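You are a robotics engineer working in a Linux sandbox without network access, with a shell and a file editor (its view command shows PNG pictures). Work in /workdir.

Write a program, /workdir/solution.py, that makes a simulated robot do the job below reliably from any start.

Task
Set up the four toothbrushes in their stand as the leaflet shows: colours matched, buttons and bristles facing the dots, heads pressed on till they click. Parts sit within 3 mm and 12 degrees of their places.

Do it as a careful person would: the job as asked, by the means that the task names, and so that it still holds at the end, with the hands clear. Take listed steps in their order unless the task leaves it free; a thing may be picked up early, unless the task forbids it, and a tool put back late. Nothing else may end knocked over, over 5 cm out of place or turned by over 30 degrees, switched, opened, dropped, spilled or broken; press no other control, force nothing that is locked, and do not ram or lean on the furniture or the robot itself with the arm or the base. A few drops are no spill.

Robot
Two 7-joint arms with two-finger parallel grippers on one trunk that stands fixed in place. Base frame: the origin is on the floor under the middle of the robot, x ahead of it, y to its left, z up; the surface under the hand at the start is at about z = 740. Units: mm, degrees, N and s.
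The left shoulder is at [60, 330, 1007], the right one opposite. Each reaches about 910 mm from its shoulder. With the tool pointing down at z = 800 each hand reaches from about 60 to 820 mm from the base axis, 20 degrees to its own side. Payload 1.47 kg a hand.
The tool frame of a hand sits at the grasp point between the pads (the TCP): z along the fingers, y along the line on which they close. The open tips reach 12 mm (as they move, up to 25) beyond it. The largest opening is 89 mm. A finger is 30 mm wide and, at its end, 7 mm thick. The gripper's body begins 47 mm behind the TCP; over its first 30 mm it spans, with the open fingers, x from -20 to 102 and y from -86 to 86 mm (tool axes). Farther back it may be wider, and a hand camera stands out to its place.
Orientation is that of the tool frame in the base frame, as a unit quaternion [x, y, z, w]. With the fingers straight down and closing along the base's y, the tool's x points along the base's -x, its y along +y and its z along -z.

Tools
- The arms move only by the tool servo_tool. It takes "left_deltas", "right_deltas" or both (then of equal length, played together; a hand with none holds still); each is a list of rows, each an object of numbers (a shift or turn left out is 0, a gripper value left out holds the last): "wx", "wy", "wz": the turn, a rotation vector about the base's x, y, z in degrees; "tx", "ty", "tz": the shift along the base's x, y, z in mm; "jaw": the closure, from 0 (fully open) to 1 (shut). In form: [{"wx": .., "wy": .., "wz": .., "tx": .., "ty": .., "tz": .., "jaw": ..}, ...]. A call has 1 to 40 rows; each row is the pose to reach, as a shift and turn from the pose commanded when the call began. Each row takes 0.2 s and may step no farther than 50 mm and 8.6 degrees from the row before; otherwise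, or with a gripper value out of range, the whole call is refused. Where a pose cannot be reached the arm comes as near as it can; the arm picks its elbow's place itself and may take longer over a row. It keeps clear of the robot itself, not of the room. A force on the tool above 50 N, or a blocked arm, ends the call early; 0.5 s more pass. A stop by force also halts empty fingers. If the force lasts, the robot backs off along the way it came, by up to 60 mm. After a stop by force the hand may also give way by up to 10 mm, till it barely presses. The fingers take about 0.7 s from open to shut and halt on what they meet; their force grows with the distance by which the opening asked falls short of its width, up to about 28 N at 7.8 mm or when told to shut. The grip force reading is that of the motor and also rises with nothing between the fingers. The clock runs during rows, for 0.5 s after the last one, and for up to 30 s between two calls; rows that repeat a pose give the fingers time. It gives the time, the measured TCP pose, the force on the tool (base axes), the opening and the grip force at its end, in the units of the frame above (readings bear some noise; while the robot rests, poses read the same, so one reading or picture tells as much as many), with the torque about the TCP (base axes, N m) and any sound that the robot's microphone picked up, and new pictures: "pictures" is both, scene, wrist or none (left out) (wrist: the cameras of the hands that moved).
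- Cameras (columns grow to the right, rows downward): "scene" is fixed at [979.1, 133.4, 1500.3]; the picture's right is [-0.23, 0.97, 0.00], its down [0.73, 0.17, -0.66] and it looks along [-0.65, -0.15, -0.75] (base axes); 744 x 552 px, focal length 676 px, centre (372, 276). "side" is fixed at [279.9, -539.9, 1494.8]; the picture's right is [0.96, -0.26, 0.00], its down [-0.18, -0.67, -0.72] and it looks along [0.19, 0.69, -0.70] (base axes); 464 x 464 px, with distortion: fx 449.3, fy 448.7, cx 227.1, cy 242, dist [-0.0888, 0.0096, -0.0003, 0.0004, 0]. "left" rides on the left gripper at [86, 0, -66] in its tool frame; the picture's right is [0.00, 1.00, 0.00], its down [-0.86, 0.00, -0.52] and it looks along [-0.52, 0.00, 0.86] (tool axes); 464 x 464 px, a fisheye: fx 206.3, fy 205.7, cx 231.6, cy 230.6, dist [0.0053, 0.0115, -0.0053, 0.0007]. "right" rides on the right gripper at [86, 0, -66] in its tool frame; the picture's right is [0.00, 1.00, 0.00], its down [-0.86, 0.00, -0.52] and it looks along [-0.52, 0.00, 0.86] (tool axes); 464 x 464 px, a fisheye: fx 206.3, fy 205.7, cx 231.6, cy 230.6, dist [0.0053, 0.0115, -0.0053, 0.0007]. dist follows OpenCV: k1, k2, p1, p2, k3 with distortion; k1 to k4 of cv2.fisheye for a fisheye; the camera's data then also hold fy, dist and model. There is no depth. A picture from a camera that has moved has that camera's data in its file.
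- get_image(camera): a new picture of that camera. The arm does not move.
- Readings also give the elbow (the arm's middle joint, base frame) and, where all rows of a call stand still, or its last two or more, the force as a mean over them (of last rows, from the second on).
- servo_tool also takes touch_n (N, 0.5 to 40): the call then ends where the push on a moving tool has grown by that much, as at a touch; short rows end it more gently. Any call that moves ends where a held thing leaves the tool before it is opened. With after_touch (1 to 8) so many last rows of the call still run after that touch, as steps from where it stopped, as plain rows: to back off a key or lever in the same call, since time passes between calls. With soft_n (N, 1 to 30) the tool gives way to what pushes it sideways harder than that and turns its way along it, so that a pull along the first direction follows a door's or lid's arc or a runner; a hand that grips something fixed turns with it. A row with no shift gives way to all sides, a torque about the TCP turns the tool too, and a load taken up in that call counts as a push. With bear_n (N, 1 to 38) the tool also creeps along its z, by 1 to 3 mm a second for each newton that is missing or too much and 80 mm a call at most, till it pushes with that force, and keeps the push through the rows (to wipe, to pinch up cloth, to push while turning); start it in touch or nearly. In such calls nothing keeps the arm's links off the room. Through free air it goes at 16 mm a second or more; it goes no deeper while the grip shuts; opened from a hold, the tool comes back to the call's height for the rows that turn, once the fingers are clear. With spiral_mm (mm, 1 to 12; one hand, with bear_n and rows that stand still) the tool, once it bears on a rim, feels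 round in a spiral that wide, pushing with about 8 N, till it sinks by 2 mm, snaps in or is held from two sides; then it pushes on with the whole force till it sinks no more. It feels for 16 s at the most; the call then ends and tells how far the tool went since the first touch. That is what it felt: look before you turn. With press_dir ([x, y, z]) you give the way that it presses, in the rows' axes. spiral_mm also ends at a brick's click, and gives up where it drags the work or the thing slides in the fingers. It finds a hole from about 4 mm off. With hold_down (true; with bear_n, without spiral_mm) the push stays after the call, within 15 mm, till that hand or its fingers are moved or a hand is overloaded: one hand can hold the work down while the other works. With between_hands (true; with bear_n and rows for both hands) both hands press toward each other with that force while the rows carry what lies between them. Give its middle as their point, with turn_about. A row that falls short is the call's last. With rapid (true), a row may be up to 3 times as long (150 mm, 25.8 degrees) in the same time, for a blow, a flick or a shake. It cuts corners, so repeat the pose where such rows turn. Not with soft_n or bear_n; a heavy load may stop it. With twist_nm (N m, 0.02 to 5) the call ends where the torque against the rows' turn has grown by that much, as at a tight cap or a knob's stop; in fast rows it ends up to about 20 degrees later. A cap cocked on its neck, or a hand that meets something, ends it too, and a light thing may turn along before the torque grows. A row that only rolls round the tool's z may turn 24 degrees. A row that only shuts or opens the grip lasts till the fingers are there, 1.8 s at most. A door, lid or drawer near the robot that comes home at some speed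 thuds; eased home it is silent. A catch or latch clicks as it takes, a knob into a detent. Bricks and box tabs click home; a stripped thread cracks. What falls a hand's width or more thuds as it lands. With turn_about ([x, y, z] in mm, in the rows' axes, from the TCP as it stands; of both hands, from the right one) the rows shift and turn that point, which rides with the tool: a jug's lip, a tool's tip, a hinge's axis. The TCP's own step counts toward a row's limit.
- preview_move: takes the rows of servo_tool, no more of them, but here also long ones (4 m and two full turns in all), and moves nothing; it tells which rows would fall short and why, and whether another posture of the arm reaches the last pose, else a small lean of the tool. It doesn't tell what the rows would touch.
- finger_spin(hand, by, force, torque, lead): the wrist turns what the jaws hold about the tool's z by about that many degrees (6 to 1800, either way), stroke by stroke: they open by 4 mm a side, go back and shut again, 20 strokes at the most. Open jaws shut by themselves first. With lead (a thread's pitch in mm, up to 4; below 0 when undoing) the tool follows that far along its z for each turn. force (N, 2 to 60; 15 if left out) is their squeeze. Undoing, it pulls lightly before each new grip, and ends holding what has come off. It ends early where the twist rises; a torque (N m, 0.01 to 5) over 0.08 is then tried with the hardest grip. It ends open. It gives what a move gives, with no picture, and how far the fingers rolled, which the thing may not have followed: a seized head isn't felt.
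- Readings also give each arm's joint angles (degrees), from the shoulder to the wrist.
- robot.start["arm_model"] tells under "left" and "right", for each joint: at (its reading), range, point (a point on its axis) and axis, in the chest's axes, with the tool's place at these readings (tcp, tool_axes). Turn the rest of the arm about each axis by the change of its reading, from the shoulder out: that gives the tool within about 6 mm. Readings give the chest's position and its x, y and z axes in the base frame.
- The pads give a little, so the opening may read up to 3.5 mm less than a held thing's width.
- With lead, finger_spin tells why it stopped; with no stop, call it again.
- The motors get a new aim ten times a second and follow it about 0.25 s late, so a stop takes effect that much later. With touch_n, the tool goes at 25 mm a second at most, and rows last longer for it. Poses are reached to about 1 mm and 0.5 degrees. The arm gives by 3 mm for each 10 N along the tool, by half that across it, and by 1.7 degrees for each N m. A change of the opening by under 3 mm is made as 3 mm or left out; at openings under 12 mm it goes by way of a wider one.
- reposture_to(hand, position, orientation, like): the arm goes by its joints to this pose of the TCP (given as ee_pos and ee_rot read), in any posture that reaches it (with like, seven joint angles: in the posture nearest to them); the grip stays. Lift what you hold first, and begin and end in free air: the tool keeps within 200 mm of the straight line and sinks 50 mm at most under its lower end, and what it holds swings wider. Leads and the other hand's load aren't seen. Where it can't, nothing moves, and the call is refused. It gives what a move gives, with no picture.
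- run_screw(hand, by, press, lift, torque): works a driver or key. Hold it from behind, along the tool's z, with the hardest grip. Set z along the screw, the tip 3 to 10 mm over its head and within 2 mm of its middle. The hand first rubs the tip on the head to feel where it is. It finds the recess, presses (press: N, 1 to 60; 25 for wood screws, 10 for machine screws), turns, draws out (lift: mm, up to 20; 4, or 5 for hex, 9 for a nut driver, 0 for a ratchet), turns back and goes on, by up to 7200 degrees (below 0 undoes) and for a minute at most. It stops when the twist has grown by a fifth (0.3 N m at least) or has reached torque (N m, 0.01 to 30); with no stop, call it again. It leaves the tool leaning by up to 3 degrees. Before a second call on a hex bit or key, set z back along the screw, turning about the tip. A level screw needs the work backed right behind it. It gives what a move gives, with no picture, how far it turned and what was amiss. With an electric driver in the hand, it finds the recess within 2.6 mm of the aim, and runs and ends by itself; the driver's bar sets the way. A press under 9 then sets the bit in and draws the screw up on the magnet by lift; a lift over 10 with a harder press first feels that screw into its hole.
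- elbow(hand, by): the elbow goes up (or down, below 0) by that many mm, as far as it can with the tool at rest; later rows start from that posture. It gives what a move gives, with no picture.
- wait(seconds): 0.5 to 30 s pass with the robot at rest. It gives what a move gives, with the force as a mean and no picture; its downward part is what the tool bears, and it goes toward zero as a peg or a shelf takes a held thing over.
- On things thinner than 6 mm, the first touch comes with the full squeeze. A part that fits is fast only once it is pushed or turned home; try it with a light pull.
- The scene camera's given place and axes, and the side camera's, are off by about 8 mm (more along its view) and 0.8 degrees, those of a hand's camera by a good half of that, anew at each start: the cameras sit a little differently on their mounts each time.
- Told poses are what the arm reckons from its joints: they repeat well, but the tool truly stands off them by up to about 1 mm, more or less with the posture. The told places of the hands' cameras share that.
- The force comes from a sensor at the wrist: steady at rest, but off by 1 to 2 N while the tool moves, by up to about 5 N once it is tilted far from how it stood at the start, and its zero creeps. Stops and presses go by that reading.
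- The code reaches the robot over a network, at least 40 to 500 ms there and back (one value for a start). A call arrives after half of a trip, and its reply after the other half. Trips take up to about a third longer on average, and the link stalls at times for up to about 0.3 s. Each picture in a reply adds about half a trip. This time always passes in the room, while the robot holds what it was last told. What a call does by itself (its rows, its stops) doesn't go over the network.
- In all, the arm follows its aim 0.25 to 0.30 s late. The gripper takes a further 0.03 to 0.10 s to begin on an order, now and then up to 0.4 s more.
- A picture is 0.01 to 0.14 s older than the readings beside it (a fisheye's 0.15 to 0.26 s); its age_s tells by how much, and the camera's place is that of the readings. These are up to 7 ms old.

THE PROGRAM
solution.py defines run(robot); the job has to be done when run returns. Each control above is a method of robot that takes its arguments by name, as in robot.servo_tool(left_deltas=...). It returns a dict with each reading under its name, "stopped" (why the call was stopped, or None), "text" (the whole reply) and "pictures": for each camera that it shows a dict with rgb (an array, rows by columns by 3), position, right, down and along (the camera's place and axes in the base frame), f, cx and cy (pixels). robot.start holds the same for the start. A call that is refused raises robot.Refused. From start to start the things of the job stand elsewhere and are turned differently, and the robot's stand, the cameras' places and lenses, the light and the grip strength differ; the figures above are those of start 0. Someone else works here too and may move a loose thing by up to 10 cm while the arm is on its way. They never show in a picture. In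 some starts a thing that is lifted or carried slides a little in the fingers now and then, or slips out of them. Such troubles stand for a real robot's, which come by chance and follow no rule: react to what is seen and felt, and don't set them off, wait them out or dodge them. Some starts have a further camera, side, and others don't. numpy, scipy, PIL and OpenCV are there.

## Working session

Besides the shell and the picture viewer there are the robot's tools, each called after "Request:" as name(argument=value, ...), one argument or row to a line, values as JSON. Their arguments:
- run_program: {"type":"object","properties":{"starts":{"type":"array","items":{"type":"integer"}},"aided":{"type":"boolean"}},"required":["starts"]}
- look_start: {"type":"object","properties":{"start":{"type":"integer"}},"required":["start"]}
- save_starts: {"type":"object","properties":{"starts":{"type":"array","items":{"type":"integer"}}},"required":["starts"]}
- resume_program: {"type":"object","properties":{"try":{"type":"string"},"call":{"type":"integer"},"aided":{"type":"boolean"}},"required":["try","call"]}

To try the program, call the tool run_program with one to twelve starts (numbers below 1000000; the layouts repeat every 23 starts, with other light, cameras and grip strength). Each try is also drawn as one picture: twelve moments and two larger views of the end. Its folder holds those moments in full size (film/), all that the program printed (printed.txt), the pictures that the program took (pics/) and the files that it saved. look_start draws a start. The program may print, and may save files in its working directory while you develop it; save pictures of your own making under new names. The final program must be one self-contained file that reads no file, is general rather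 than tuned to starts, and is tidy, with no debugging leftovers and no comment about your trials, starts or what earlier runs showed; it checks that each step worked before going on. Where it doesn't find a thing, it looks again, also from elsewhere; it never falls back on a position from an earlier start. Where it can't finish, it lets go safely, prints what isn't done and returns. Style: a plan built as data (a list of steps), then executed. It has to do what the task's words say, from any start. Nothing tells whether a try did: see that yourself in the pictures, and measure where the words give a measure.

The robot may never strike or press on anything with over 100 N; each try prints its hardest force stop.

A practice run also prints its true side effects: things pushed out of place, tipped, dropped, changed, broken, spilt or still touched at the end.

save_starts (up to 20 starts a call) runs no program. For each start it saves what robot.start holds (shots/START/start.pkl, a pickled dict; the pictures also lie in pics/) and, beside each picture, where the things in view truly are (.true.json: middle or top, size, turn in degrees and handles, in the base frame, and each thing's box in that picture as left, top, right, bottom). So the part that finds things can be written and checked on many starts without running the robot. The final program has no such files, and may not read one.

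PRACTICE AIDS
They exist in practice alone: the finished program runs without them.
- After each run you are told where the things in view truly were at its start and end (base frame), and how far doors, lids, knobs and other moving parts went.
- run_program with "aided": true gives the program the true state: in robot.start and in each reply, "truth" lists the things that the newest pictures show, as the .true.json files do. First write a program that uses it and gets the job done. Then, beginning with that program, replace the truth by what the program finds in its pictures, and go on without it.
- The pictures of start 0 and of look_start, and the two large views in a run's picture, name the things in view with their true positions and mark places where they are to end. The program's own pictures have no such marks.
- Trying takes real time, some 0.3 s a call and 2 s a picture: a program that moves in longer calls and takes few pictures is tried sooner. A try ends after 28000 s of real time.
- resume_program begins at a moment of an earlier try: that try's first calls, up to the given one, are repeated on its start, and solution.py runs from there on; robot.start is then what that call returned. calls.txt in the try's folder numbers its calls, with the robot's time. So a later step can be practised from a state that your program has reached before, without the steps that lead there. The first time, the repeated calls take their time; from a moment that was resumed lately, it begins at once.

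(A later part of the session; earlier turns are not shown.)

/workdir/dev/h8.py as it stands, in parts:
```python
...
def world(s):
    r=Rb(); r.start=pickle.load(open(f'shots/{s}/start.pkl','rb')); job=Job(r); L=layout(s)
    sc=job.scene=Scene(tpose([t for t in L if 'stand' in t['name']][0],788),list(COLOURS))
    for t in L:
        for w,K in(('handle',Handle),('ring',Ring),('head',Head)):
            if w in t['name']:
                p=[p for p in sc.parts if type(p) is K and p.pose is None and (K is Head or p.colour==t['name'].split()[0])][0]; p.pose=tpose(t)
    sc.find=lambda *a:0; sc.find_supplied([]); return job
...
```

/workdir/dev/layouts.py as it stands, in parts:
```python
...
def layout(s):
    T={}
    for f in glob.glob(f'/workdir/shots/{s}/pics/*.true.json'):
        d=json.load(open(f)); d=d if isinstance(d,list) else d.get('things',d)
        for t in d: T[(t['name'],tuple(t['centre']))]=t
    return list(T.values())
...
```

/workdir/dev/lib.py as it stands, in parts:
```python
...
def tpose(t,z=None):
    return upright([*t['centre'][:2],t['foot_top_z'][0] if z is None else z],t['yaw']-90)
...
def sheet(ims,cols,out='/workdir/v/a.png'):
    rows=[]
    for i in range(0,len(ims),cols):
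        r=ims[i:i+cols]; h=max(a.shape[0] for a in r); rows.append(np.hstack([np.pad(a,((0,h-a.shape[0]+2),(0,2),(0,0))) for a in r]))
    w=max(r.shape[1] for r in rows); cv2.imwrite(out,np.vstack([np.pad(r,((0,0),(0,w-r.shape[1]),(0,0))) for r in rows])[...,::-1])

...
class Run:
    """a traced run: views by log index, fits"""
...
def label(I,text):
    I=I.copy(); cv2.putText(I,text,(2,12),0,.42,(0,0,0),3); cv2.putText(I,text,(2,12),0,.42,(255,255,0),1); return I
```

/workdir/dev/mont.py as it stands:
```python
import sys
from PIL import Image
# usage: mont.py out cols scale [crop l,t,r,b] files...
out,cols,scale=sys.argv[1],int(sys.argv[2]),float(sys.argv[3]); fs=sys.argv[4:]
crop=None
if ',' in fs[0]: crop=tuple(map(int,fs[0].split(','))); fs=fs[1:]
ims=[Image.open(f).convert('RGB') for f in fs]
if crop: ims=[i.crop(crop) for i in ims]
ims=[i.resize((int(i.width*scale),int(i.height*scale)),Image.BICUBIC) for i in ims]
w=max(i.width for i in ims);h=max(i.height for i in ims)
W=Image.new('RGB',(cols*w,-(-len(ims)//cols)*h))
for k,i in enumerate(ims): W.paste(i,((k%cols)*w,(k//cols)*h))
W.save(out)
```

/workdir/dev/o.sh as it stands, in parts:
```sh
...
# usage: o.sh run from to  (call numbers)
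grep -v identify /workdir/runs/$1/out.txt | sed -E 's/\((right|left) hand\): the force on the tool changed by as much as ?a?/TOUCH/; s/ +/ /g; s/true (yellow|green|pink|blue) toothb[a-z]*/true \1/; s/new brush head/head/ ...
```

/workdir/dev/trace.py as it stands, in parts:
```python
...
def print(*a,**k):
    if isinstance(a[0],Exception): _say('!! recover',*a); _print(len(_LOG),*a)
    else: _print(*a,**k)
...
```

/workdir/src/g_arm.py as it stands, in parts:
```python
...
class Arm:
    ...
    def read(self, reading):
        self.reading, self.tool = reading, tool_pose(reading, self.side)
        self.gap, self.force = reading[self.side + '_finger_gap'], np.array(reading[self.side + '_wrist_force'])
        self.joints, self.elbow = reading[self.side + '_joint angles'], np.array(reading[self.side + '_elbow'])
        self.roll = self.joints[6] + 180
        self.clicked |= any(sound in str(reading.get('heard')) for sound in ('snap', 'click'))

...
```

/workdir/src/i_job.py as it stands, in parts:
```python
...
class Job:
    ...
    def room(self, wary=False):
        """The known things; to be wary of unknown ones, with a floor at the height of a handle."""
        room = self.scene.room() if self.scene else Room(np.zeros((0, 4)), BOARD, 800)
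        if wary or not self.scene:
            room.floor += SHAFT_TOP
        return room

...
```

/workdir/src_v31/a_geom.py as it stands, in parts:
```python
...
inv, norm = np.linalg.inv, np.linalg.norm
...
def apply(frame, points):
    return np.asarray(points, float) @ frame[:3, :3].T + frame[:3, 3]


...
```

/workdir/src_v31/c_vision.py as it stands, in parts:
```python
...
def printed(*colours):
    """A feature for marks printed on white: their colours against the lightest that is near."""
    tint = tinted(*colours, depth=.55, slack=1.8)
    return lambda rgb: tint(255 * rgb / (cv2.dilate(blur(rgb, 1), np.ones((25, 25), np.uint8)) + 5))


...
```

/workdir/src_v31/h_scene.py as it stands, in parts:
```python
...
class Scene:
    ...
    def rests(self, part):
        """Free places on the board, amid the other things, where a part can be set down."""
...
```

```bash
cd /workdir && cat dev/drop.py dev/trace.py dev/h8.py dev/ed.py dev/bx.py; cat dev/lib.py; cat dev/cat2.py; ls runs | tail -40
```

```text
import random as _random, inspect as _inspect
_DROP=dict(rng=None,done=set(),now=None)
def _mark(s,r,p,slot):
    if _DROP['rng'] is None: _DROP['rng']=_random.Random(int(abs(s.scene.stand[0,3])*1000))
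    if id(p) not in _DROP['done']:
        _DROP['done'].add(id(p))
        if _DROP['rng'].random()<.3: _DROP['now']=p
_wrap(Job,'take',None,_mark)
_follow=Arm.follow
def follow(self,tools,gap=None,**k):
    tools=list(tools)
    if self.load and _DROP['now'] is self.load and _inspect.stack(0)[1].function=='travel' and len(tools)>5:
        _DROP['now']=None; n=_DROP['rng'].randint(1,min(17,len(tools)-4)); rows=self.rows(tools[:n+2])
        for r in rows[n:]: r['jaw']=float(1-(self.gap+14)/FULL_GAP)
        self.read(self.robot.servo_tool(**{self.side+'_deltas':rows})); self.aim=self.tool
        raise Slip(f'the {self.load} was DROPPED')
    return _follow(self,tools,gap,**k)
Arm.follow=follow
import pickle as _pk, time as _time, traceback as _tb
_LOG=[]; _OUT=open('out.txt','w'); _S={}
def _say(*a): print(*a,file=_OUT,flush=True)
def _r(a,n=1): return '['+' '.join('%.*f'%(n,x) for x in np.ravel(a))+']'
def _truth(frame):
    T=_S.get('truth') or []
    if not T: return ''
    def mid(t): return np.array(t['centre'])
    best=min(T,key=lambda t:norm(mid(t)-apply(frame,Z*dict(handle=66,head=37).get(_S.get('word'),0))) if _S.get('word','') in t['name'] else 1e9)
    return ' true %s %s yaw%.0f tilt%s z%s'%(best['name'][:14],_r(best['centre'][:2],0),wrap(best['yaw']-90),best['tilt'],_r(best['foot_top_z'],0))
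_read=Arm.read
def _read2(self,o):
    _read(self,o)
    if not hasattr(self,'aim'): return
    import inspect
    who=[f.function for f in inspect.stack(0)[2:7] if f.function not in('follow','move','shift','_w','carry_out','attempt','<listcomp>')][:2]
    if o.get('truth'): _S['truth']=o['truth']
    _LOG.append(('/'.join(who),o))
    _say('%d %s t%.0f %s %s F%s g%.1f/%.0f %s %s'%(len(_LOG),self.side[0],o['t'],'/'.join(who),_r(as_stance(self.tool)),_r(self.force),self.gap,o[self.side+'_gripper_force'],(o['stopped'] or '')[17:75],o.get('heard') or ''),
         'held '+_r(self.held[:3,3]) if self.load else '')
Arm.read=_read2
_fit=fit; _FITS=[]
def fit(pieces,feature,guess,views,doubt,hiding=lambda view:(),stages=(2,2,1,.5,0,0,0,0),pivot=pose()):
    f=_fit(pieces,feature,guess,views,doubt,hiding,stages,pivot)
    import inspect
    who=[f.function for f in inspect.stack(0)[1:5] if f.function not in('fit_part','fit_body','<listcomp>')][0]; who='identify' if who=='round_tufts' else who
    if 'sightings' not in who:
        name=[k for k,v in globals().items() if v is pieces and k.isupper()]; name=name[0] if name else 'body'
        _S['word']='stand' if 'STAND' in name else 'handle' if 'HANDLE' in name else 'ring' if 'RING' in name else 'head'
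        idx=[[i for i,(_,o) in enumerate(_LOG) if v.eye.side in o.get('pictures',{}) and o['pictures'][v.eye.side] is v.picture][0] for v in views]
        if name!='body':
            _FITS.append(dict(who=who,name=name,guess=guess,views=idx,side=[v.eye.side for v in views],doubt=doubt,hiding=[[np.float32(b[cv2.convexHull(v.project(b).astype(np.float32),returnPoints=False).ravel()]) for b in hiding(v)] for v in views],stages=stages,pivot=pivot,fit=tuple(f),call=len(_LOG),colour=_S.get('colour')))
            d=inv(guess@pivot)@f.pose@pivot
            _say('      %s %s %s yaw%.0f lean%.1f d%s%s m%.2f s%.2f'%(who,name,_r(f.pose[:3,3]),yaw_of(f.pose),lean_of(f.pose),_r(d[:3,3]),_r(rotvec(d)),f.match,f.sharp)+(_truth(f.pose) if who!='identify' else ''))
    return f
def _wrap(cls,name,before=None,after=None):
    old=getattr(cls,name)
    def _w(self,*a,**k):
        if before: before(self,*a,**k)
        r=old(self,*a,**k)
        if after: after(self,r,*a,**k)
        return r
    setattr(cls,name,_w)
def _col(self,part,*a,**k): _S['colour']=part.colour
for _n in('find','measure'): _wrap(Scene,_n,_col)
_wrap(Scene,'measure_front',None,lambda s,r,*a:_say('      front',r))
_wrap(Scene,'measure_handle',lambda s,slot,v:_S.update(colour=s.colours[slot]))
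_wrap(Job,'measure_grip',lambda s,v:_S.update(colour=s.arm.load.colour))
_wrap(Job,'take',lambda s,p,slot:_say('== take',p,'slot',slot))
_TAPS=[]
def _fi(s,p,seat): _say('   seat',_r(seat[:3,3]),'cost %.1f'%s.grasp.cost,'tilt %.0f'%(180-lean_of(s.grasp.tool)),'spin',SPINS[s.grasp.spin]); _TAPS.append([type(p).__name__[:2],0,len(_LOG),seat,s.arm.grip,s.arm.side])
_wrap(Job,'feel_in',_fi)
def _hi(s,r,goal,h):
    if _TAPS and len(h)>1 and s.load: _TAPS[-1][1]+=1
_wrap(Arm,'home_in',None,_hi)
_print=print
def print(*a,**k):
    if isinstance(a[0],Exception): _say('!! recover',*a); _print(len(_LOG),*a)
    else: _print(*a,**k)
for _n in('doubt_slot','put_aside','search','find_stand'): _wrap(Job,_n,(lambda n:lambda s,*a:(_say('!!',n,*a),_print(len(_LOG),n,*a[:1])))(_n))
_wrap(Job,'face',lambda s,st:_say('== face',st.slot))
def _cw(arm,*a,_old=choose_way):
    r=_old(arm,*a)
    if r[0]>5: _say('!! tight way %.0f'%r[0])
    return r
choose_way=_cw
_init=Job.__init__
def _init2(self,robot): _init(self,robot); _S['job']=self
Job.__init__=_init2
_run=run
def run(robot):
    _pk.dump(robot.start,open('start.pkl','wb'))
    try: _run(robot)
    finally:
        job=_S['job']
        _pk.dump(_LOG,open('log.pkl','wb'))
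        _pk.dump(dict(fits=_FITS,taps=_TAPS,eyes={a.side:(a.eye.mount,a.eye.gain) for a in job.arms}),open('fits.pkl','wb'))
        print('taps',' '.join('%s%d'%tuple(t[:2]) for t in _TAPS))
        print(_verdict())
def _verdict():
    T=_S.get('truth') or []; T={(t['name'],tuple(t['centre'])):t for t in T}.values()
    st=[t for t in T if 'stand' in t['name']]
    if not st: return ''
    return 'yaws '+' '.join('%s%d'%(t['name'][:1],wrap(t['yaw']-st[0]['yaw'])) for t in T if t['foot_top_z'][1]>890 and 'ring' not in t['name'] and 'leaf' not in t['name'])
# offline: grasp choice + viewpoints for all layouts, from the true places
exec(open('dev/lib.py').read())
sys.path.insert(0,'dev'); from layouts import layout
class Rb: pass
def world(s):
    r=Rb(); r.start=pickle.load(open(f'shots/{s}/start.pkl','rb')); job=Job(r); L=layout(s)
    sc=job.scene=Scene(tpose([t for t in L if 'stand' in t['name']][0],788),list(COLOURS))
    for t in L:
        for w,K in(('handle',Handle),('ring',Ring),('head',Head)):
            if w in t['name']:
                p=[p for p in sc.parts if type(p) is K and p.pose is None and (K is Head or p.colour==t['name'].split()[0])][0]; p.pose=tpose(t)
    sc.find=lambda *a:0; sc.find_supplied([]); return job
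def vp(job,p,ah,up):
    pt=apply(p.pose,p.front); side=ah*p.pose[:3,0]+up*Z; o=[(*a.viewpoint(pt,side,job.room()),a) for a in job.arms]; T,c,a=min(o,key=lambda x:x[1]+.7*(x[2] is not job.arm))
    if T is None: return '[none]'
    s=unit(apply(inv(p.pose),(T@a.eye.mount)[:3,3])-p.front); return f"[{a.side[0]}{np.degrees(np.arctan2(s[1],s[0])):.0f},{np.degrees(np.arcsin(s[2])):.0f}{'' if s[0]>.45 else '!!'},{norm((T@a.eye.mount)[:3,3]-pt):.0f}]"
if __name__=='__main__':
  for s in map(int,sys.argv[1:]) if sys.argv[1:] else range(23):
    job=world(s); sc=job.scene; out=f'{s}:'
    for st in make_plan(sc):
        if st.action=='put':
            p=job.pick_part(st); out+=' '+((vp(job,p,115,95) if p.keyed else '')); g=job.choose(p,st.slot); job.arm=g.arm
            out+=f"{g.arm.side[0]}{SPINS[g.spin]}/{180-lean_of(g.tool):.0f}"+('' if g.final else 'RELAY')+(f'!{g.cost:.0f}' if g.cost>12 else '')
            p.pose=sc.seat(p,st.slot); p.slot=st.slot
        elif st.action=='face': out+=vp(job,p,58,54)
    print(out)
def _p(f): return '/workdir/'+(f if '/' in f else 'src/%s.py'%f)
def sub(f,a,b,n=1):
    f=_p(f); s=open(f).read(); assert s.count(a)>=1,(f,a); open(f,'w').write(s.replace(a,b,n))
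def between(f,a,b,new):
    f=_p(f); s=open(f).read(); i=s.index(a); j=s.index(b,i) if b else len(s); open(f,'w').write(s[:i]+new+s[j:])
import glob,sys
t='\n\n'.join(open(f).read() for f in sorted(glob.glob('/workdir/src/[a-i]_*.py'))+sys.argv[1:])
open('/workdir/solution.py','w').write(t)
import pickle,glob,sys,time,os
for _f in sorted(glob.glob('/workdir/src/[a-z]_*.py')): exec(compile(open(_f).read(),_f,'exec'),globals())
np.set_printoptions(precision=2,suppress=True,linewidth=200)
def load(run):
    d=glob.glob(f'/workdir/runs/{run}')[0]
    L=pickle.load(open(d+'/log.pkl','rb'))
    st=pickle.load(open(d+'/start.pkl','rb')) if os.path.exists(d+'/start.pkl') else pickle.load(open('/workdir/shots/0/start.pkl','rb'))
    return st,L
def tpose(t,z=None):
    return upright([*t['centre'][:2],t['foot_top_z'][0] if z is None else z],t['yaw']-90)
def overlay(view,pieces,frame,sc=5,margin=10,hiding=(),size=None):
    p=Patch(view,pieces,frame,tinted("blue"),lambda v:hiding,margin)
    if p.free.size==0: return np.zeros((size or 50,size or 50,3),np.uint8)
    I=cv2.resize(np.clip(np.sqrt(p.light*300),0,255)**.8*255**.2,None,fx=sc,fy=sc,interpolation=cv2.INTER_CUBIC); I=np.clip(I,0,255).astype(np.uint8)
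    sh=cv2.resize(p.draw(pieces,frame,.3),None,fx=sc,fy=sc,interpolation=cv2.INTER_CUBIC).argmax(-1).astype(np.uint8)
    e=(sh!=np.roll(sh,1,0))|(sh!=np.roll(sh,1,1)); yy,xx=np.indices(e.shape); e&=((xx//2+yy//2)%2==0)
    I[e]=(255,0,0); f=cv2.resize(p.free,None,fx=sc,fy=sc,interpolation=0); I[(f==0)&((xx+yy)%9==0)]=(0,120,255)
    if size:
        k=size/max(I.shape[:2]); I=cv2.resize(I,None,fx=k,fy=k,interpolation=cv2.INTER_AREA if k<1 else cv2.INTER_CUBIC)
    return I
def sheet(ims,cols,out='/workdir/v/a.png'):
    rows=[]
    for i in range(0,len(ims),cols):
        r=ims[i:i+cols]; h=max(a.shape[0] for a in r); rows.append(np.hstack([np.pad(a,((0,h-a.shape[0]+2),(0,2),(0,0))) for a in r]))
    w=max(r.shape[1] for r in rows); cv2.imwrite(out,np.vstack([np.pad(r,((0,0),(0,w-r.shape[1]),(0,0))) for r in rows])[...,::-1])

import json
def png_view(run,name,gap=88.8,eye=None):
    side=name.split('_')[1]; j=json.load(open(f'/workdir/runs/{run}/pics/{name}.json')); st=pickle.load(open(f'/workdir/runs/{run}/start.pkl','rb'))
    pic=dict(j); pic['rgb']=cv2.imread(f'/workdir/runs/{run}/pics/{name}.png')[...,::-1].copy(); e=eye or Eye(st,side)
    T=pose(pic['position'],told_axes(pic))@inv(e.told)
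    return View({'pictures':{side:pic},side+'_ee_pos':T[:3,3],side+'_finger_gap':gap},e)

class Run:
    """a traced run: views by log index, fits"""
    def __init__(s,run):
        s.dir=glob.glob(f'/workdir/runs/{run}')[0]; s.name=os.path.basename(s.dir); s.st,s.L=load(run); s.D=pickle.load(open(s.dir+'/fits.pkl','rb')); s.fits=s.D['fits']
        s.eyes={}
        for side,(m,g) in s.D['eyes'].items():
            e=Eye(s.st,side); e.mount=m; e.gain=g; s.eyes[side]=e
    def view(s,i,side=None):
        o=s.L[i][1]; side=side or list(o['pictures'])[0]; return View(o,s.eyes[side])
    def inputs(s,f):
        views=[s.view(i,side) for i,side in zip(f['views'],f['side'])]
        hid={id(v):[np.float64(b) for b in h] for v,h in zip(views,f['hiding'])}
        return views,(lambda v:hid.get(id(v),[]))
    def truth(s,f,i=None):
        n=f['name']; word='stand' if 'STAND' in n else f"{f['colour']} toothbrush" if 'HANDLE' in n else f"{f['colour']} marker" if 'RING' in n else 'head'
        T=[t for t in s.L[f['call']-1 if i is None else i][1].get('truth',[]) if word in t['name']]
        p=apply(f['fit'][0],Z*(66 if 'HANDLE' in n else 37 if 'HEAD' in n else 0))
        return min(T,key=lambda t:norm(np.array(t['centre'])-p)) if T else None
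def feat(f):
    n=f['name']; return printed(*COLOURS) if 'STAND' in n else (Handle if 'HANDLE' in n else Ring if 'RING' in n else Head)(f['colour']).feature
def label(I,text):
    I=I.copy(); cv2.putText(I,text,(2,12),0,.42,(0,0,0),3); cv2.putText(I,text,(2,12),0,.42,(255,255,0),1); return I
# perception after falls: for the first few searches of each fall, all identify fits vs truth
exec(open('/workdir/dev/lib.py').read())
import re
from itertools import groupby
for run in sys.argv[1:]:
    R=Run(os.path.basename(run)); seen={}
    F=[f for f in R.fits if f['who']=='identify' and f['call']>17 and tuple(f['stages'])==(1.5,1,.5,0,0,0)]
    for call,g in groupby(F,key=lambda f:f['call']):
        g=list(g); P=dict(HANDLE=Handle,RING=Ring,HEAD=Head)[g[0]['name']]
        ok=[f for f in g if f['fit'][2]>P.least_match and f['fit'][3]>.45]
        if not ok: continue
        f=max(ok,key=lambda f:f['fit'][2]+f['fit'][3]); t=R.truth(f)
        if not t: continue
        c=apply(f['fit'][0],(Z*dict(HANDLE=66,RING=4,HEAD=37.5)[f['name']]+2*X*(f['name']=='HEAD')))
        key=(t['name'],tuple(np.round(np.array(t['centre'])/8)))
        e=c-t['centre']; bad=norm(e)>4 or abs(min(lean_of(f['fit'][0]),180-lean_of(f['fit'][0]))-min(t['tilt'],180-t['tilt']))>6
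        seen.setdefault(key,[t,[]])[1].append('%d:%s'%(call,'[%.0f %.0f %.0f l%.0f m%.1f]'%(*e,lean_of(f['fit'][0]),f['fit'][2]) if bad else 'ok'))
    for t,v in seen.values():
        if any('ok' not in x for x in v): print(R.name[-2:],t['name'][:12],np.array(t['centre']),t['tilt'],len(v),'n',sum('ok' in x for x in v),'ok;',' '.join([x for x in v if 'ok' not in x][:2]))
015_start1
015_start10
015_start11
015_start12
015_start2
015_start3
015_start4
015_start5
015_start6
015_start7
015_start8
015_start9
016_start24
016_start25
016_start36
016_start37
016_start38
016_start39
016_start40
016_start41
016_start42
016_start43
016_start44
016_start45
017_start45
018_start40
019_start25
020_start42
021_start46
021_start47
021_start48
021_start49
021_start50
021_start51
021_start52
021_start53
021_start54
021_start55
021_start56
021_start57
```

```bash
cd /workdir && cat dev/cat.py; python3 dev/cat.py runs/021_start* 2>&1 | cut -c1-170 | head -90
```

```text
# catalogue of falls: truth after the fall, first pose found, outcome
exec(open('/workdir/dev/lib.py').read())
import re
for run in sys.argv[1:]:
    R=Run(os.path.basename(run)); lines=open(R.dir+'/printed.txt').read().split('\n'); P=[(int(m[1]),m[2]) for l in lines if (m:=re.match(r'(\d+) (.*)',l))]
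    for i,(call,text) in enumerate(P):
        if not('DROPPED' in text or 'slipped' in text): continue
        name=' '.join(text.split()[1:3]); word={'handle':name.split()[0]+' toothbrush','ring':name.split()[0]+' marker','head':'head'}[name.split()[1]]
        nxt=[c for c,t in P[i+1:] if 'DROPPED' in t or 'slipped' in t]; end=nxt[0] if nxt else 9999
        hand=tool_pose(R.L[call-1][1],'left' if 'left' in R.L[call][1].get('text','')[:0] else 'left')
        T=None
        for _,o in R.L[call+1:call+14]:
            c=[t for t in o.get('truth') or [] if word in t['name'] and (word!='head' or (t['tilt']>8 and t['centre'][2]<860))]
            if c: T=c[-1]; break
        out=[re.sub(r'the \w+ \w+ ','',t)[:14] for c,t in P[i+1:] if c<end and name in t and 'search' not in t]
        from collections import Counter
        print(R.name[-2:],call,name,T and (np.array(T['centre']),'yaw',T['yaw'],'tilt',T['tilt'],T['foot_top_z']),dict(Counter(out)))
46 65 yellow handle (array([527., 260., 763.]), 'yaw', -86.0, 'tilt', 90, [750.0, 777.0]) {'no grasp bring': 4, 'does not go on': 1, 'is not where i': 1}
46 182 blue ring (array([ 542., -150.,  756.]), 'yaw', -83.0, 'tilt', 0, [752.0, 760.0]) {}
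46 223 green ring (array([ 546., -129.,  764.]), 'yaw', -106.0, 'tilt', 0, [760.0, 768.0]) {'no grasp bring': 5}
46 330 teal head None {'is not where i': 1}
46 398 teal head (array([539., 289., 754.]), 'yaw', -147.0, 'tilt', 97, [740.0, 767.0]) {'is not where i': 1, 'no grasp bring': 6}
47 26 blue handle (array([611.,  87., 818.]), 'yaw', -32.0, 'tilt', 1, [752.0, 885.0]) {}
47 68 pink handle (array([666.,  49., 788.]), 'yaw', 179.0, 'tilt', 69, [748.0, 827.0]) {'no grasp bring': 6, 'is not where i': 1}
47 102 green handle (array([585., 117., 763.]), 'yaw', -63.0, 'tilt', 90, [750.0, 777.0]) {}
47 155 blue ring (array([ 728., -206.,  756.]), 'yaw', -66.0, 'tilt', 0, [752.0, 760.0]) {'no grasp bring': 7}
47 211 teal head (array([577., 137., 790.]), 'yaw', -155.0, 'tilt', 9, [752.0, 829.0]) {'is not where i': 1}
47 236 teal head (array([ 514., -180.,  755.]), 'yaw', -129.0, 'tilt', 96, [741.0, 769.0]) {'is not where i': 1}
48 106 green ring (array([626., -90., 792.]), 'yaw', 8.0, 'tilt', 0, [788.0, 796.0]) {'no grasp bring': 7}
48 178 yellow ring (array([ 591., -152.,  760.]), 'yaw', -65.0, 'tilt', 32, [750.0, 769.0]) {'no grasp bring': 3, 'does not go on': 1}
48 275 teal head (array([519., -93., 779.]), 'yaw', 155.0, 'tilt', 126, [750.0, 808.0]) {'does not go on': 1}
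49 52 pink handle (array([743., 239., 754.]), 'yaw', 5.0, 'tilt', 90, [737.0, 770.0]) {'no grasp bring': 7}
50 39 green handle (array([573., 107., 818.]), 'yaw', -90.0, 'tilt', 0, [752.0, 884.0]) {}
50 96 yellow ring (array([ 569., -180.,  756.]), 'yaw', -69.0, 'tilt', 180, [752.0, 760.0]) {}
50 135 pink ring (array([ 574., -237.,  756.]), 'yaw', -65.0, 'tilt', 0, [752.0, 760.0]) {}
50 171 teal head (array([516., -79., 758.]), 'yaw', -35.0, 'tilt', 91, [751.0, 766.0]) {}
50 185 teal head (array([516., -78., 758.]), 'yaw', 100.0, 'tilt', 91, [750.0, 767.0]) {'no grasp bring': 11}
51 60 green handle (array([531., 113., 766.]), 'yaw', -34.0, 'tilt', 90, [749.0, 782.0]) {'no grasp bring': 7}
51 92 yellow handle (array([501., 129., 777.]), 'yaw', -151.0, 'tilt', 111, [742.0, 813.0]) {'no grasp bring': 7}
51 148 teal head (array([488., -15., 758.]), 'yaw', 74.0, 'tilt', 91, [750.0, 767.0]) {'is not where i': 1, 'cannot be got ': 14}
52 117 blue ring (array([676., 112., 749.]), 'yaw', -30.0, 'tilt', 90, [736.0, 761.0]) {'no grasp bring': 7}
52 185 teal head (array([493.,  13., 759.]), 'yaw', -83.0, 'tilt', 85, [747.0, 771.0]) {}
52 215 teal head (array([542., 233., 842.]), 'yaw', -145.0, 'tilt', 10, [803.0, 881.0]) {'is not where i': 1}
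52 252 teal head (array([495., 265., 755.]), 'yaw', -151.0, 'tilt', 96, [741.0, 769.0]) {'is not where i': 1, 'no grasp bring': 11}
53 25 yellow handle (array([630.,  62., 818.]), 'yaw', -55.0, 'tilt', 0, [752.0, 884.0]) {}
53 70 pink handle (array([575.,  43., 764.]), 'yaw', -23.0, 'tilt', 90, [747.0, 781.0]) {'no grasp bring': 7}
53 149 blue ring (array([ 743., -250.,  764.]), 'yaw', -76.0, 'tilt', 0, [760.0, 768.0]) {}
53 246 teal head (array([651., -17., 790.]), 'yaw', -63.0, 'tilt', 22, [752.0, 828.0]) {}
54 41 green handle (array([774., -38., 751.]), 'yaw', -7.0, 'tilt', 90, [738.0, 765.0]) {'no grasp bring': 7}
54 88 blue handle (array([503.,  77., 763.]), 'yaw', -85.0, 'tilt', 90, [750.0, 777.0]) {}
54 143 pink ring (array([ 660., -125.,  756.]), 'yaw', -18.0, 'tilt', 0, [752.0, 760.0]) {'no grasp bring': 7}
55 40 pink handle (array([472.,  56., 763.]), 'yaw', 162.0, 'tilt', 90, [750.0, 777.0]) {'no grasp bring': 7}
55 73 green handle (array([492.,  39., 792.]), 'yaw', -86.0, 'tilt', 104, [763.0, 821.0]) {'no grasp bring': 7}
55 131 yellow ring (array([521., -54., 756.]), 'yaw', 83.0, 'tilt', 180, [752.0, 760.0]) {}
56 259 teal head (array([441., -63., 755.]), 'yaw', -103.0, 'tilt', 96, [741.0, 769.0]) {'is not to be s': 4, 'cannot be got ': 3}
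57 88 pink handle (array([595.,  83., 818.]), 'yaw', -82.0, 'tilt', 0, [752.0, 884.0]) {}
57 137 green ring (array([ 631., -189.,  764.]), 'yaw', -94.0, 'tilt', 0, [760.0, 768.0]) {}
57 183 teal head (array([504., -67., 758.]), 'yaw', 143.0, 'tilt', 91, [750.0, 767.0]) {}
57 196 teal head (array([504., -67., 758.]), 'yaw', 141.0, 'tilt', 91, [750.0, 767.0]) {}
57 209 teal head (array([ 454., -163.,  758.]), 'yaw', -41.0, 'tilt', 91, [750.0, 767.0]) {'has not been c': 6, 'no grasp bring': 2}
```

```bash
cd /workdir && cat > dev/knock.py <<'EOF'
# which other things moved at a fall (truth before vs after)
exec(open('/workdir/dev/lib.py').read())
import re
for run in sys.argv[1:]:
    R=Run(os.path.basename(run)); lines=open(R.dir+'/printed.txt').read().split('\n'); P=[(int(m[1]),m[2]) for l in lines if (m:=re.match(r'(\d+) (.*)',l))]
    for call,text in P:
        if not('DROPPED' in text or 'slipped' in text): continue
        before=[t for _,o in R.L[:call-1] for t in o.get('truth') or []]
        moved={}
        for _,o in R.L[call:call+9]:
            for t in o.get('truth') or []:
                d=min([norm(np.subtract(t['centre'],b['centre'])) for b in before if b['name']==t['name']] or [0])
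                if d>3: moved[t['name'][:16]]=(round(d),t['tilt'])
        n=sum(1 for l in open(R.dir+'/out.txt').read().split('\n%d '%call)[0].split('\n') if l.startswith('== take'))
        if 'slipped' in text or len(moved)>1: print(R.name,call,'take#',n,text[4:30],moved)
EOF
python3 dev/knock.py runs/021_start* runs/016_start* runs/015_start* 2>&1 | cut -c1-200; python3 dev/h8.py 2>&1 | sed 's/\[[^]]*\]//g' | cut -c1-150; cat dev/layouts.py; head -c 1500 v/all.txt
```

```text
021_start50 39 take# 2 green handle has slipped i {}
021_start51 92 take# 11 yellow handle was DROPPED {'yellow toothbrus': (176, 111), 'new brush head': (4, 8)}
021_start53 70 take# 4 pink handle was DROPPED {'blue toothbrush ': (4, 0), 'pink toothbrush ': (201, 90)}
021_start55 73 take# 10 green handle was DROPPED {'pink toothbrush ': (3, 90), 'green toothbrush': (202, 104)}
016_start39 53 take# 3 pink handle has slipped in {'pink toothbrush ': (41, 0)}
016_start39 108 take# 7 green ring has slipped in  {'green marker rin': (38, 0)}
016_start42 28 take# 1 yellow handle has slipped  {'yellow toothbrus': (97, 90)}
016_start43 66 take# 4 blue handle has slipped in {'blue toothbrush ': (4, 0)}
016_start44 83 take# 5 blue ring has slipped in t {}
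016_start45 62 take# 4 pink handle has slipped in {'pink toothbrush ': (4, 0)}
015_start3 22 take# 1 yellow handle has slipped  {}
015_start3 35 take# 2 yellow handle has slipped  {}
015_start3 133 take# 9 pink ring has slipped in t {'pink marker ring': (52, 180)}
0: l90/0 l90/0 l90/0 l90/0 l135/8 l15/0 l75/0 l60/0 l30/0 l150/8 l30/16 r330/8
1: r90/24 l270/24 l270/16 l0/0 r75/16 r300/16 r195/8 r90/0 r330/16 r330/16 l30/24!12 l30/16
2: l180/8 l180/8 l90/8 l90/0 r285/16 r315/8 r135/0 r135/8 l195/16 l210/16 r330/8 l30/16
3: l0/0 l90/0 l90/0 l90/0 l45/0 l135/8 l120/8 r90/0 l30/0 l30/8 r15/16 r330/8
4: l90/0 l90/0 l90/8 r270/0 r285/8 r105/0 r255/0 r105/0 l15/0 l30/16 r330/8 r150/8
5: l90/0 l90/0 l90/0 l90/0 l135/16 l135/8 r270/8 r135/0 l210/8 l90/0 l255/8 l90/0
6: l0/0 l90/0 l90/0 l90/0 l180/8 r105/0 r315/8 r330/8 r210/0 l30/8 l210/8 l30/8
7: r180/16 r180/16 l180/16 l90/8 r285/8 r240/16 r270/16 r240/16 r330/8 r150/16!13 l150/16 l150/24!12
8: r180/8 l90/8 l90/0 l90/0 r210/0 r240/8 r285/8 r255/16 r330/8 r210/0 r330/16 l150/16
9: l90/0 l90/0 l90/0 l90/0 l135/8 l45/0 l75/0 l60/0 l30/0 l150/8 l30/16 r330/8
10: l0/8 l90/0 l90/0 l90/0 l180/16 r105/8 r75/0 r90/0 l30/8 l30/8 l105/0!14 r330/8
11: r180/8 r270/8 l90/0 l90/0 r75/0 r75/0 r75/0 r165/0 r150/0 l330/16 l30/8 l30/8
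12: l90/0 l90/0 l90/0 l90/0 l135/8 l45/0 l75/0 l60/0 l30/0 l150/8 l30/16 r330/8
13: r90/0 l270/8 l270/0 r90/0 r60/0 r210/8 r105/0 r75/0 r330/8 r330/8 l30/16 l30/16
14: l90/0 l90/0 l90/0 l90/0 r315/8 r105/0 r135/0 r210/0 l30/0 l150/8 l30/16 r330/8
15: r90/0 l270/16 l90/8 l90/0 r75/0 r75/0 r120/8 r105/16 r330/8 r150/8 r120/0 l330/8
16: l0/0 l270/0 l270/0 r90/0 r120/8 r90/0 r75/0 r330/0 l30/0 r330/16 r285/16!13 r330/24
17: l0/8 l90/0 l90/0 l90/0 r210/0 r255/0 r315/8 r270/8 r210/0 r210/0 r330/16 l30/8
18: l0/0 l270/0 l270/0 l270/8 l180/8 l15/0 l60/8 l135/0 l30/8 l150/8 l30/16 l30/24
19: r180/8 r90/16 r270/24 r270/8 r210/0 r240/8 r270/8 r240/8 r330/8 r210/0 r330/16 r240/8!15
20: r90/0 r270/0 r270/16 r90/0 r75/0 r210/0 r60/0 r75/0 r150/0 r210/8 r210/0 l30/8
21: r270/0 l270/0 l270/0 r90/0 r75/0 r225/8 r75/0 r75/0 r330/8 r330/8 l30/16 l30/16
22: r180/16 l90/24 l180/16 l90/8 r285/8 r240/16 r270/16 r240/16 r330/8 r150/16!13 l150/16 l150/16
import json,glob,numpy as np,pickle
def layout(s):
    T={}
    for f in glob.glob(f'/workdir/shots/{s}/pics/*.true.json'):
        d=json.load(open(f)); d=d if isinstance(d,list) else d.get('things',d)
        for t in d: T[(t['name'],tuple(t['centre']))]=t
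    return list(T.values())
if __name__=='__main__':
    for s in range(23):
        L=layout(s); g=lambda w:[t for t in L if w in t['name']]
        st=g('stand')[0]; h=g('green tooth')[0]
        print(s,'stand',st['centre'][:2],st['yaw'],'| gh',h['centre'][:2],h['yaw'],'| H',[(int(t['centre'][0]),int(t['centre'][1])) for t in sorted(g('handle'),key=lambda t:t['name'])],'R',[(int(t['centre'][0]),int(t['centre'][1])) for t in sorted(g('ring'),key=lambda t:t['name'])][::3],'B',[(int(t['centre'][0]),int(t['centre'][1])) for t in sorted(g('head'),key=lambda t:t['centre'][1])][::3], len(L))
    print(set(t['name'] for s in range(23) for t in layout(s)))
--- 0 [359.5, 154.6, 1086.3] [374.6, -111.3, 1082.8] [-0.2, -0.1, 1007.1] ['scene', 'right', 'left', 'side'] [ 979.1  133.4 1500.3] 676.5 (552, 744, 3) 206.3 (464, 464, 3) fisheye
   blue marker ring [544.0, -189.0, 764.0] [17.0, 18.0, 8.0] -93.0 [760.0, 768.0]
   blue toothbrush handle [417.0, 162.0, 818.0] [28.0, 23.0, 132.0] -68.0 [752.0, 884.0]
   green marker ring [547.0, -130.0, 764.0] [17.0, 18.0, 8.0] -93.0 [760.0, 768.0]
   green toothbrush handle [508.0, 188.0, 818.0] [28.0, 23.0, 132.0] -93.0 [752.0, 884.0]
   grey work board [480.0, 24.0, 753.0] [500.0, 280.0, 26.0] -93.0 [740.0, 766.0]
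   new brush head [389.0, -147.0, 789.0] [14.0, 18.0, 75.0] -78.0 [752.0, 827.0]
   new brush head [393.0, -81.0, 789.0] [14.0, 18.0, 75.0] -118.0 [752.0, 827.0]
   new brush head [396.0, -18.0, 789.0] [14.0, 18.0, 75.0] -58.0 [752.0, 827.0]
   new brush head [399.0, 48.0, 789.0] [14.0, 18.0, 75.0] -93.0 [752.0, 827.0]
   pink marker ring [479.0, -186.0, 764.0] [17.0, 18.0, 8.0] -93.0 [760.0, 768.0]
   pink toothbrush handle [576.0, 240.0, 818.0] [28.0, 23.0, 132.0] -123.0 [752.0, 884.0]
   toothbrush stand [525.0, 32.0, 770.0] [208.0, 68.0, 36.0] -93.0 [752.0, 788.0]
   yellow marker ring [482.0, -126.0, 764.0] [17.0, 18.0, 8.0] -93.0 [760.0, 768.0]
   yellow toothbrush handle [446.0, 246.0, 818.0] [28.0, 23.0, 132.0] -43.0 [752.0, 884.0]
--- 1 [376.4, 109.3, 1090.7] [399.8, -232.7, 1080.0] [-0.2, -0.1, 1007.0] ['scene', 'right', 'left', 'side'] [ 494.6  638.4 1435.1] 758.3 (552, 
```

```bash
cd /workdir && cat > dev/plan_view.py <<'EOF'
exec(open('dev/h8.py').read().split("if __name__")[0])
ims=[]
for s in (0,1,2,3,7,16):
    job=world(s); sc=job.scene; I=np.full((330,420,3),255,np.uint8); P=lambda p:(int(210-p[1]/2),int(480-p[0]/2))
    for t in layout(s):
        if 'board' in t['name'] or 'leaf' in t['name']:
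            F=tpose(t); c=apply(F,np.array([(1,1,0),(1,-1,0),(-1,-1,0),(-1,1,0)])*(t['size'][1]/2,t['size'][0]/2,0)); cv2.polylines(I,[np.array([P(p) for p in c])],True,(0,0,0))
    for b in sc.room().balls: cv2.circle(I,P(b),int(b[3]/2),(200,0,0))
    for r in sc.rests(sc.parts[0]): cv2.circle(I,P(r[:3,3]),4,(0,160,0),-1)
    cv2.line(I,P((sc.far,400)),P((sc.far,-400)),(0,0,255)); ims.append(label(I,str(s)))
sheet(ims,3)
EOF
python3 dev/plan_view.py
```

```text
(no output)
```

View /workdir/v/a.png

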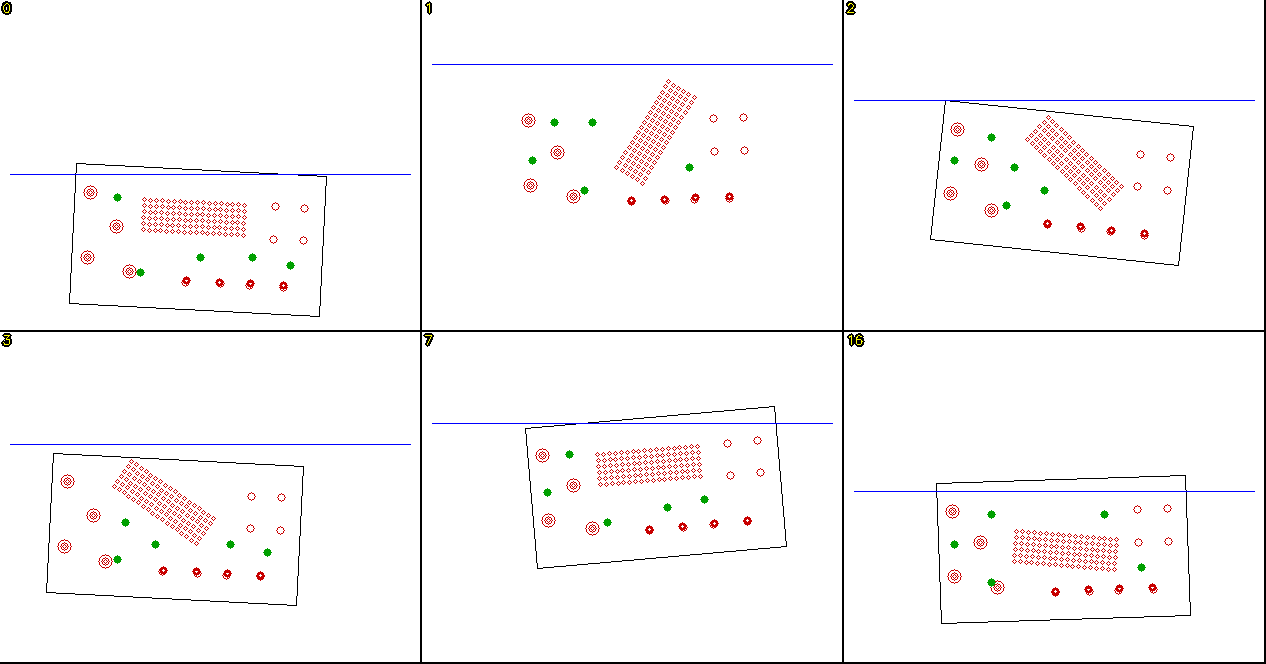

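```bash
cd /workdir && python3 dev/mont.py v/a.png 3 .55 shots/0/pics/*scene.png shots/1/pics/*scene.png shots/7/pics/*scene.png shots/11/pics/*scene.png shots/16/pics/*scene.png shots/19/pics/*scene.png
```

```text
(no output)
```

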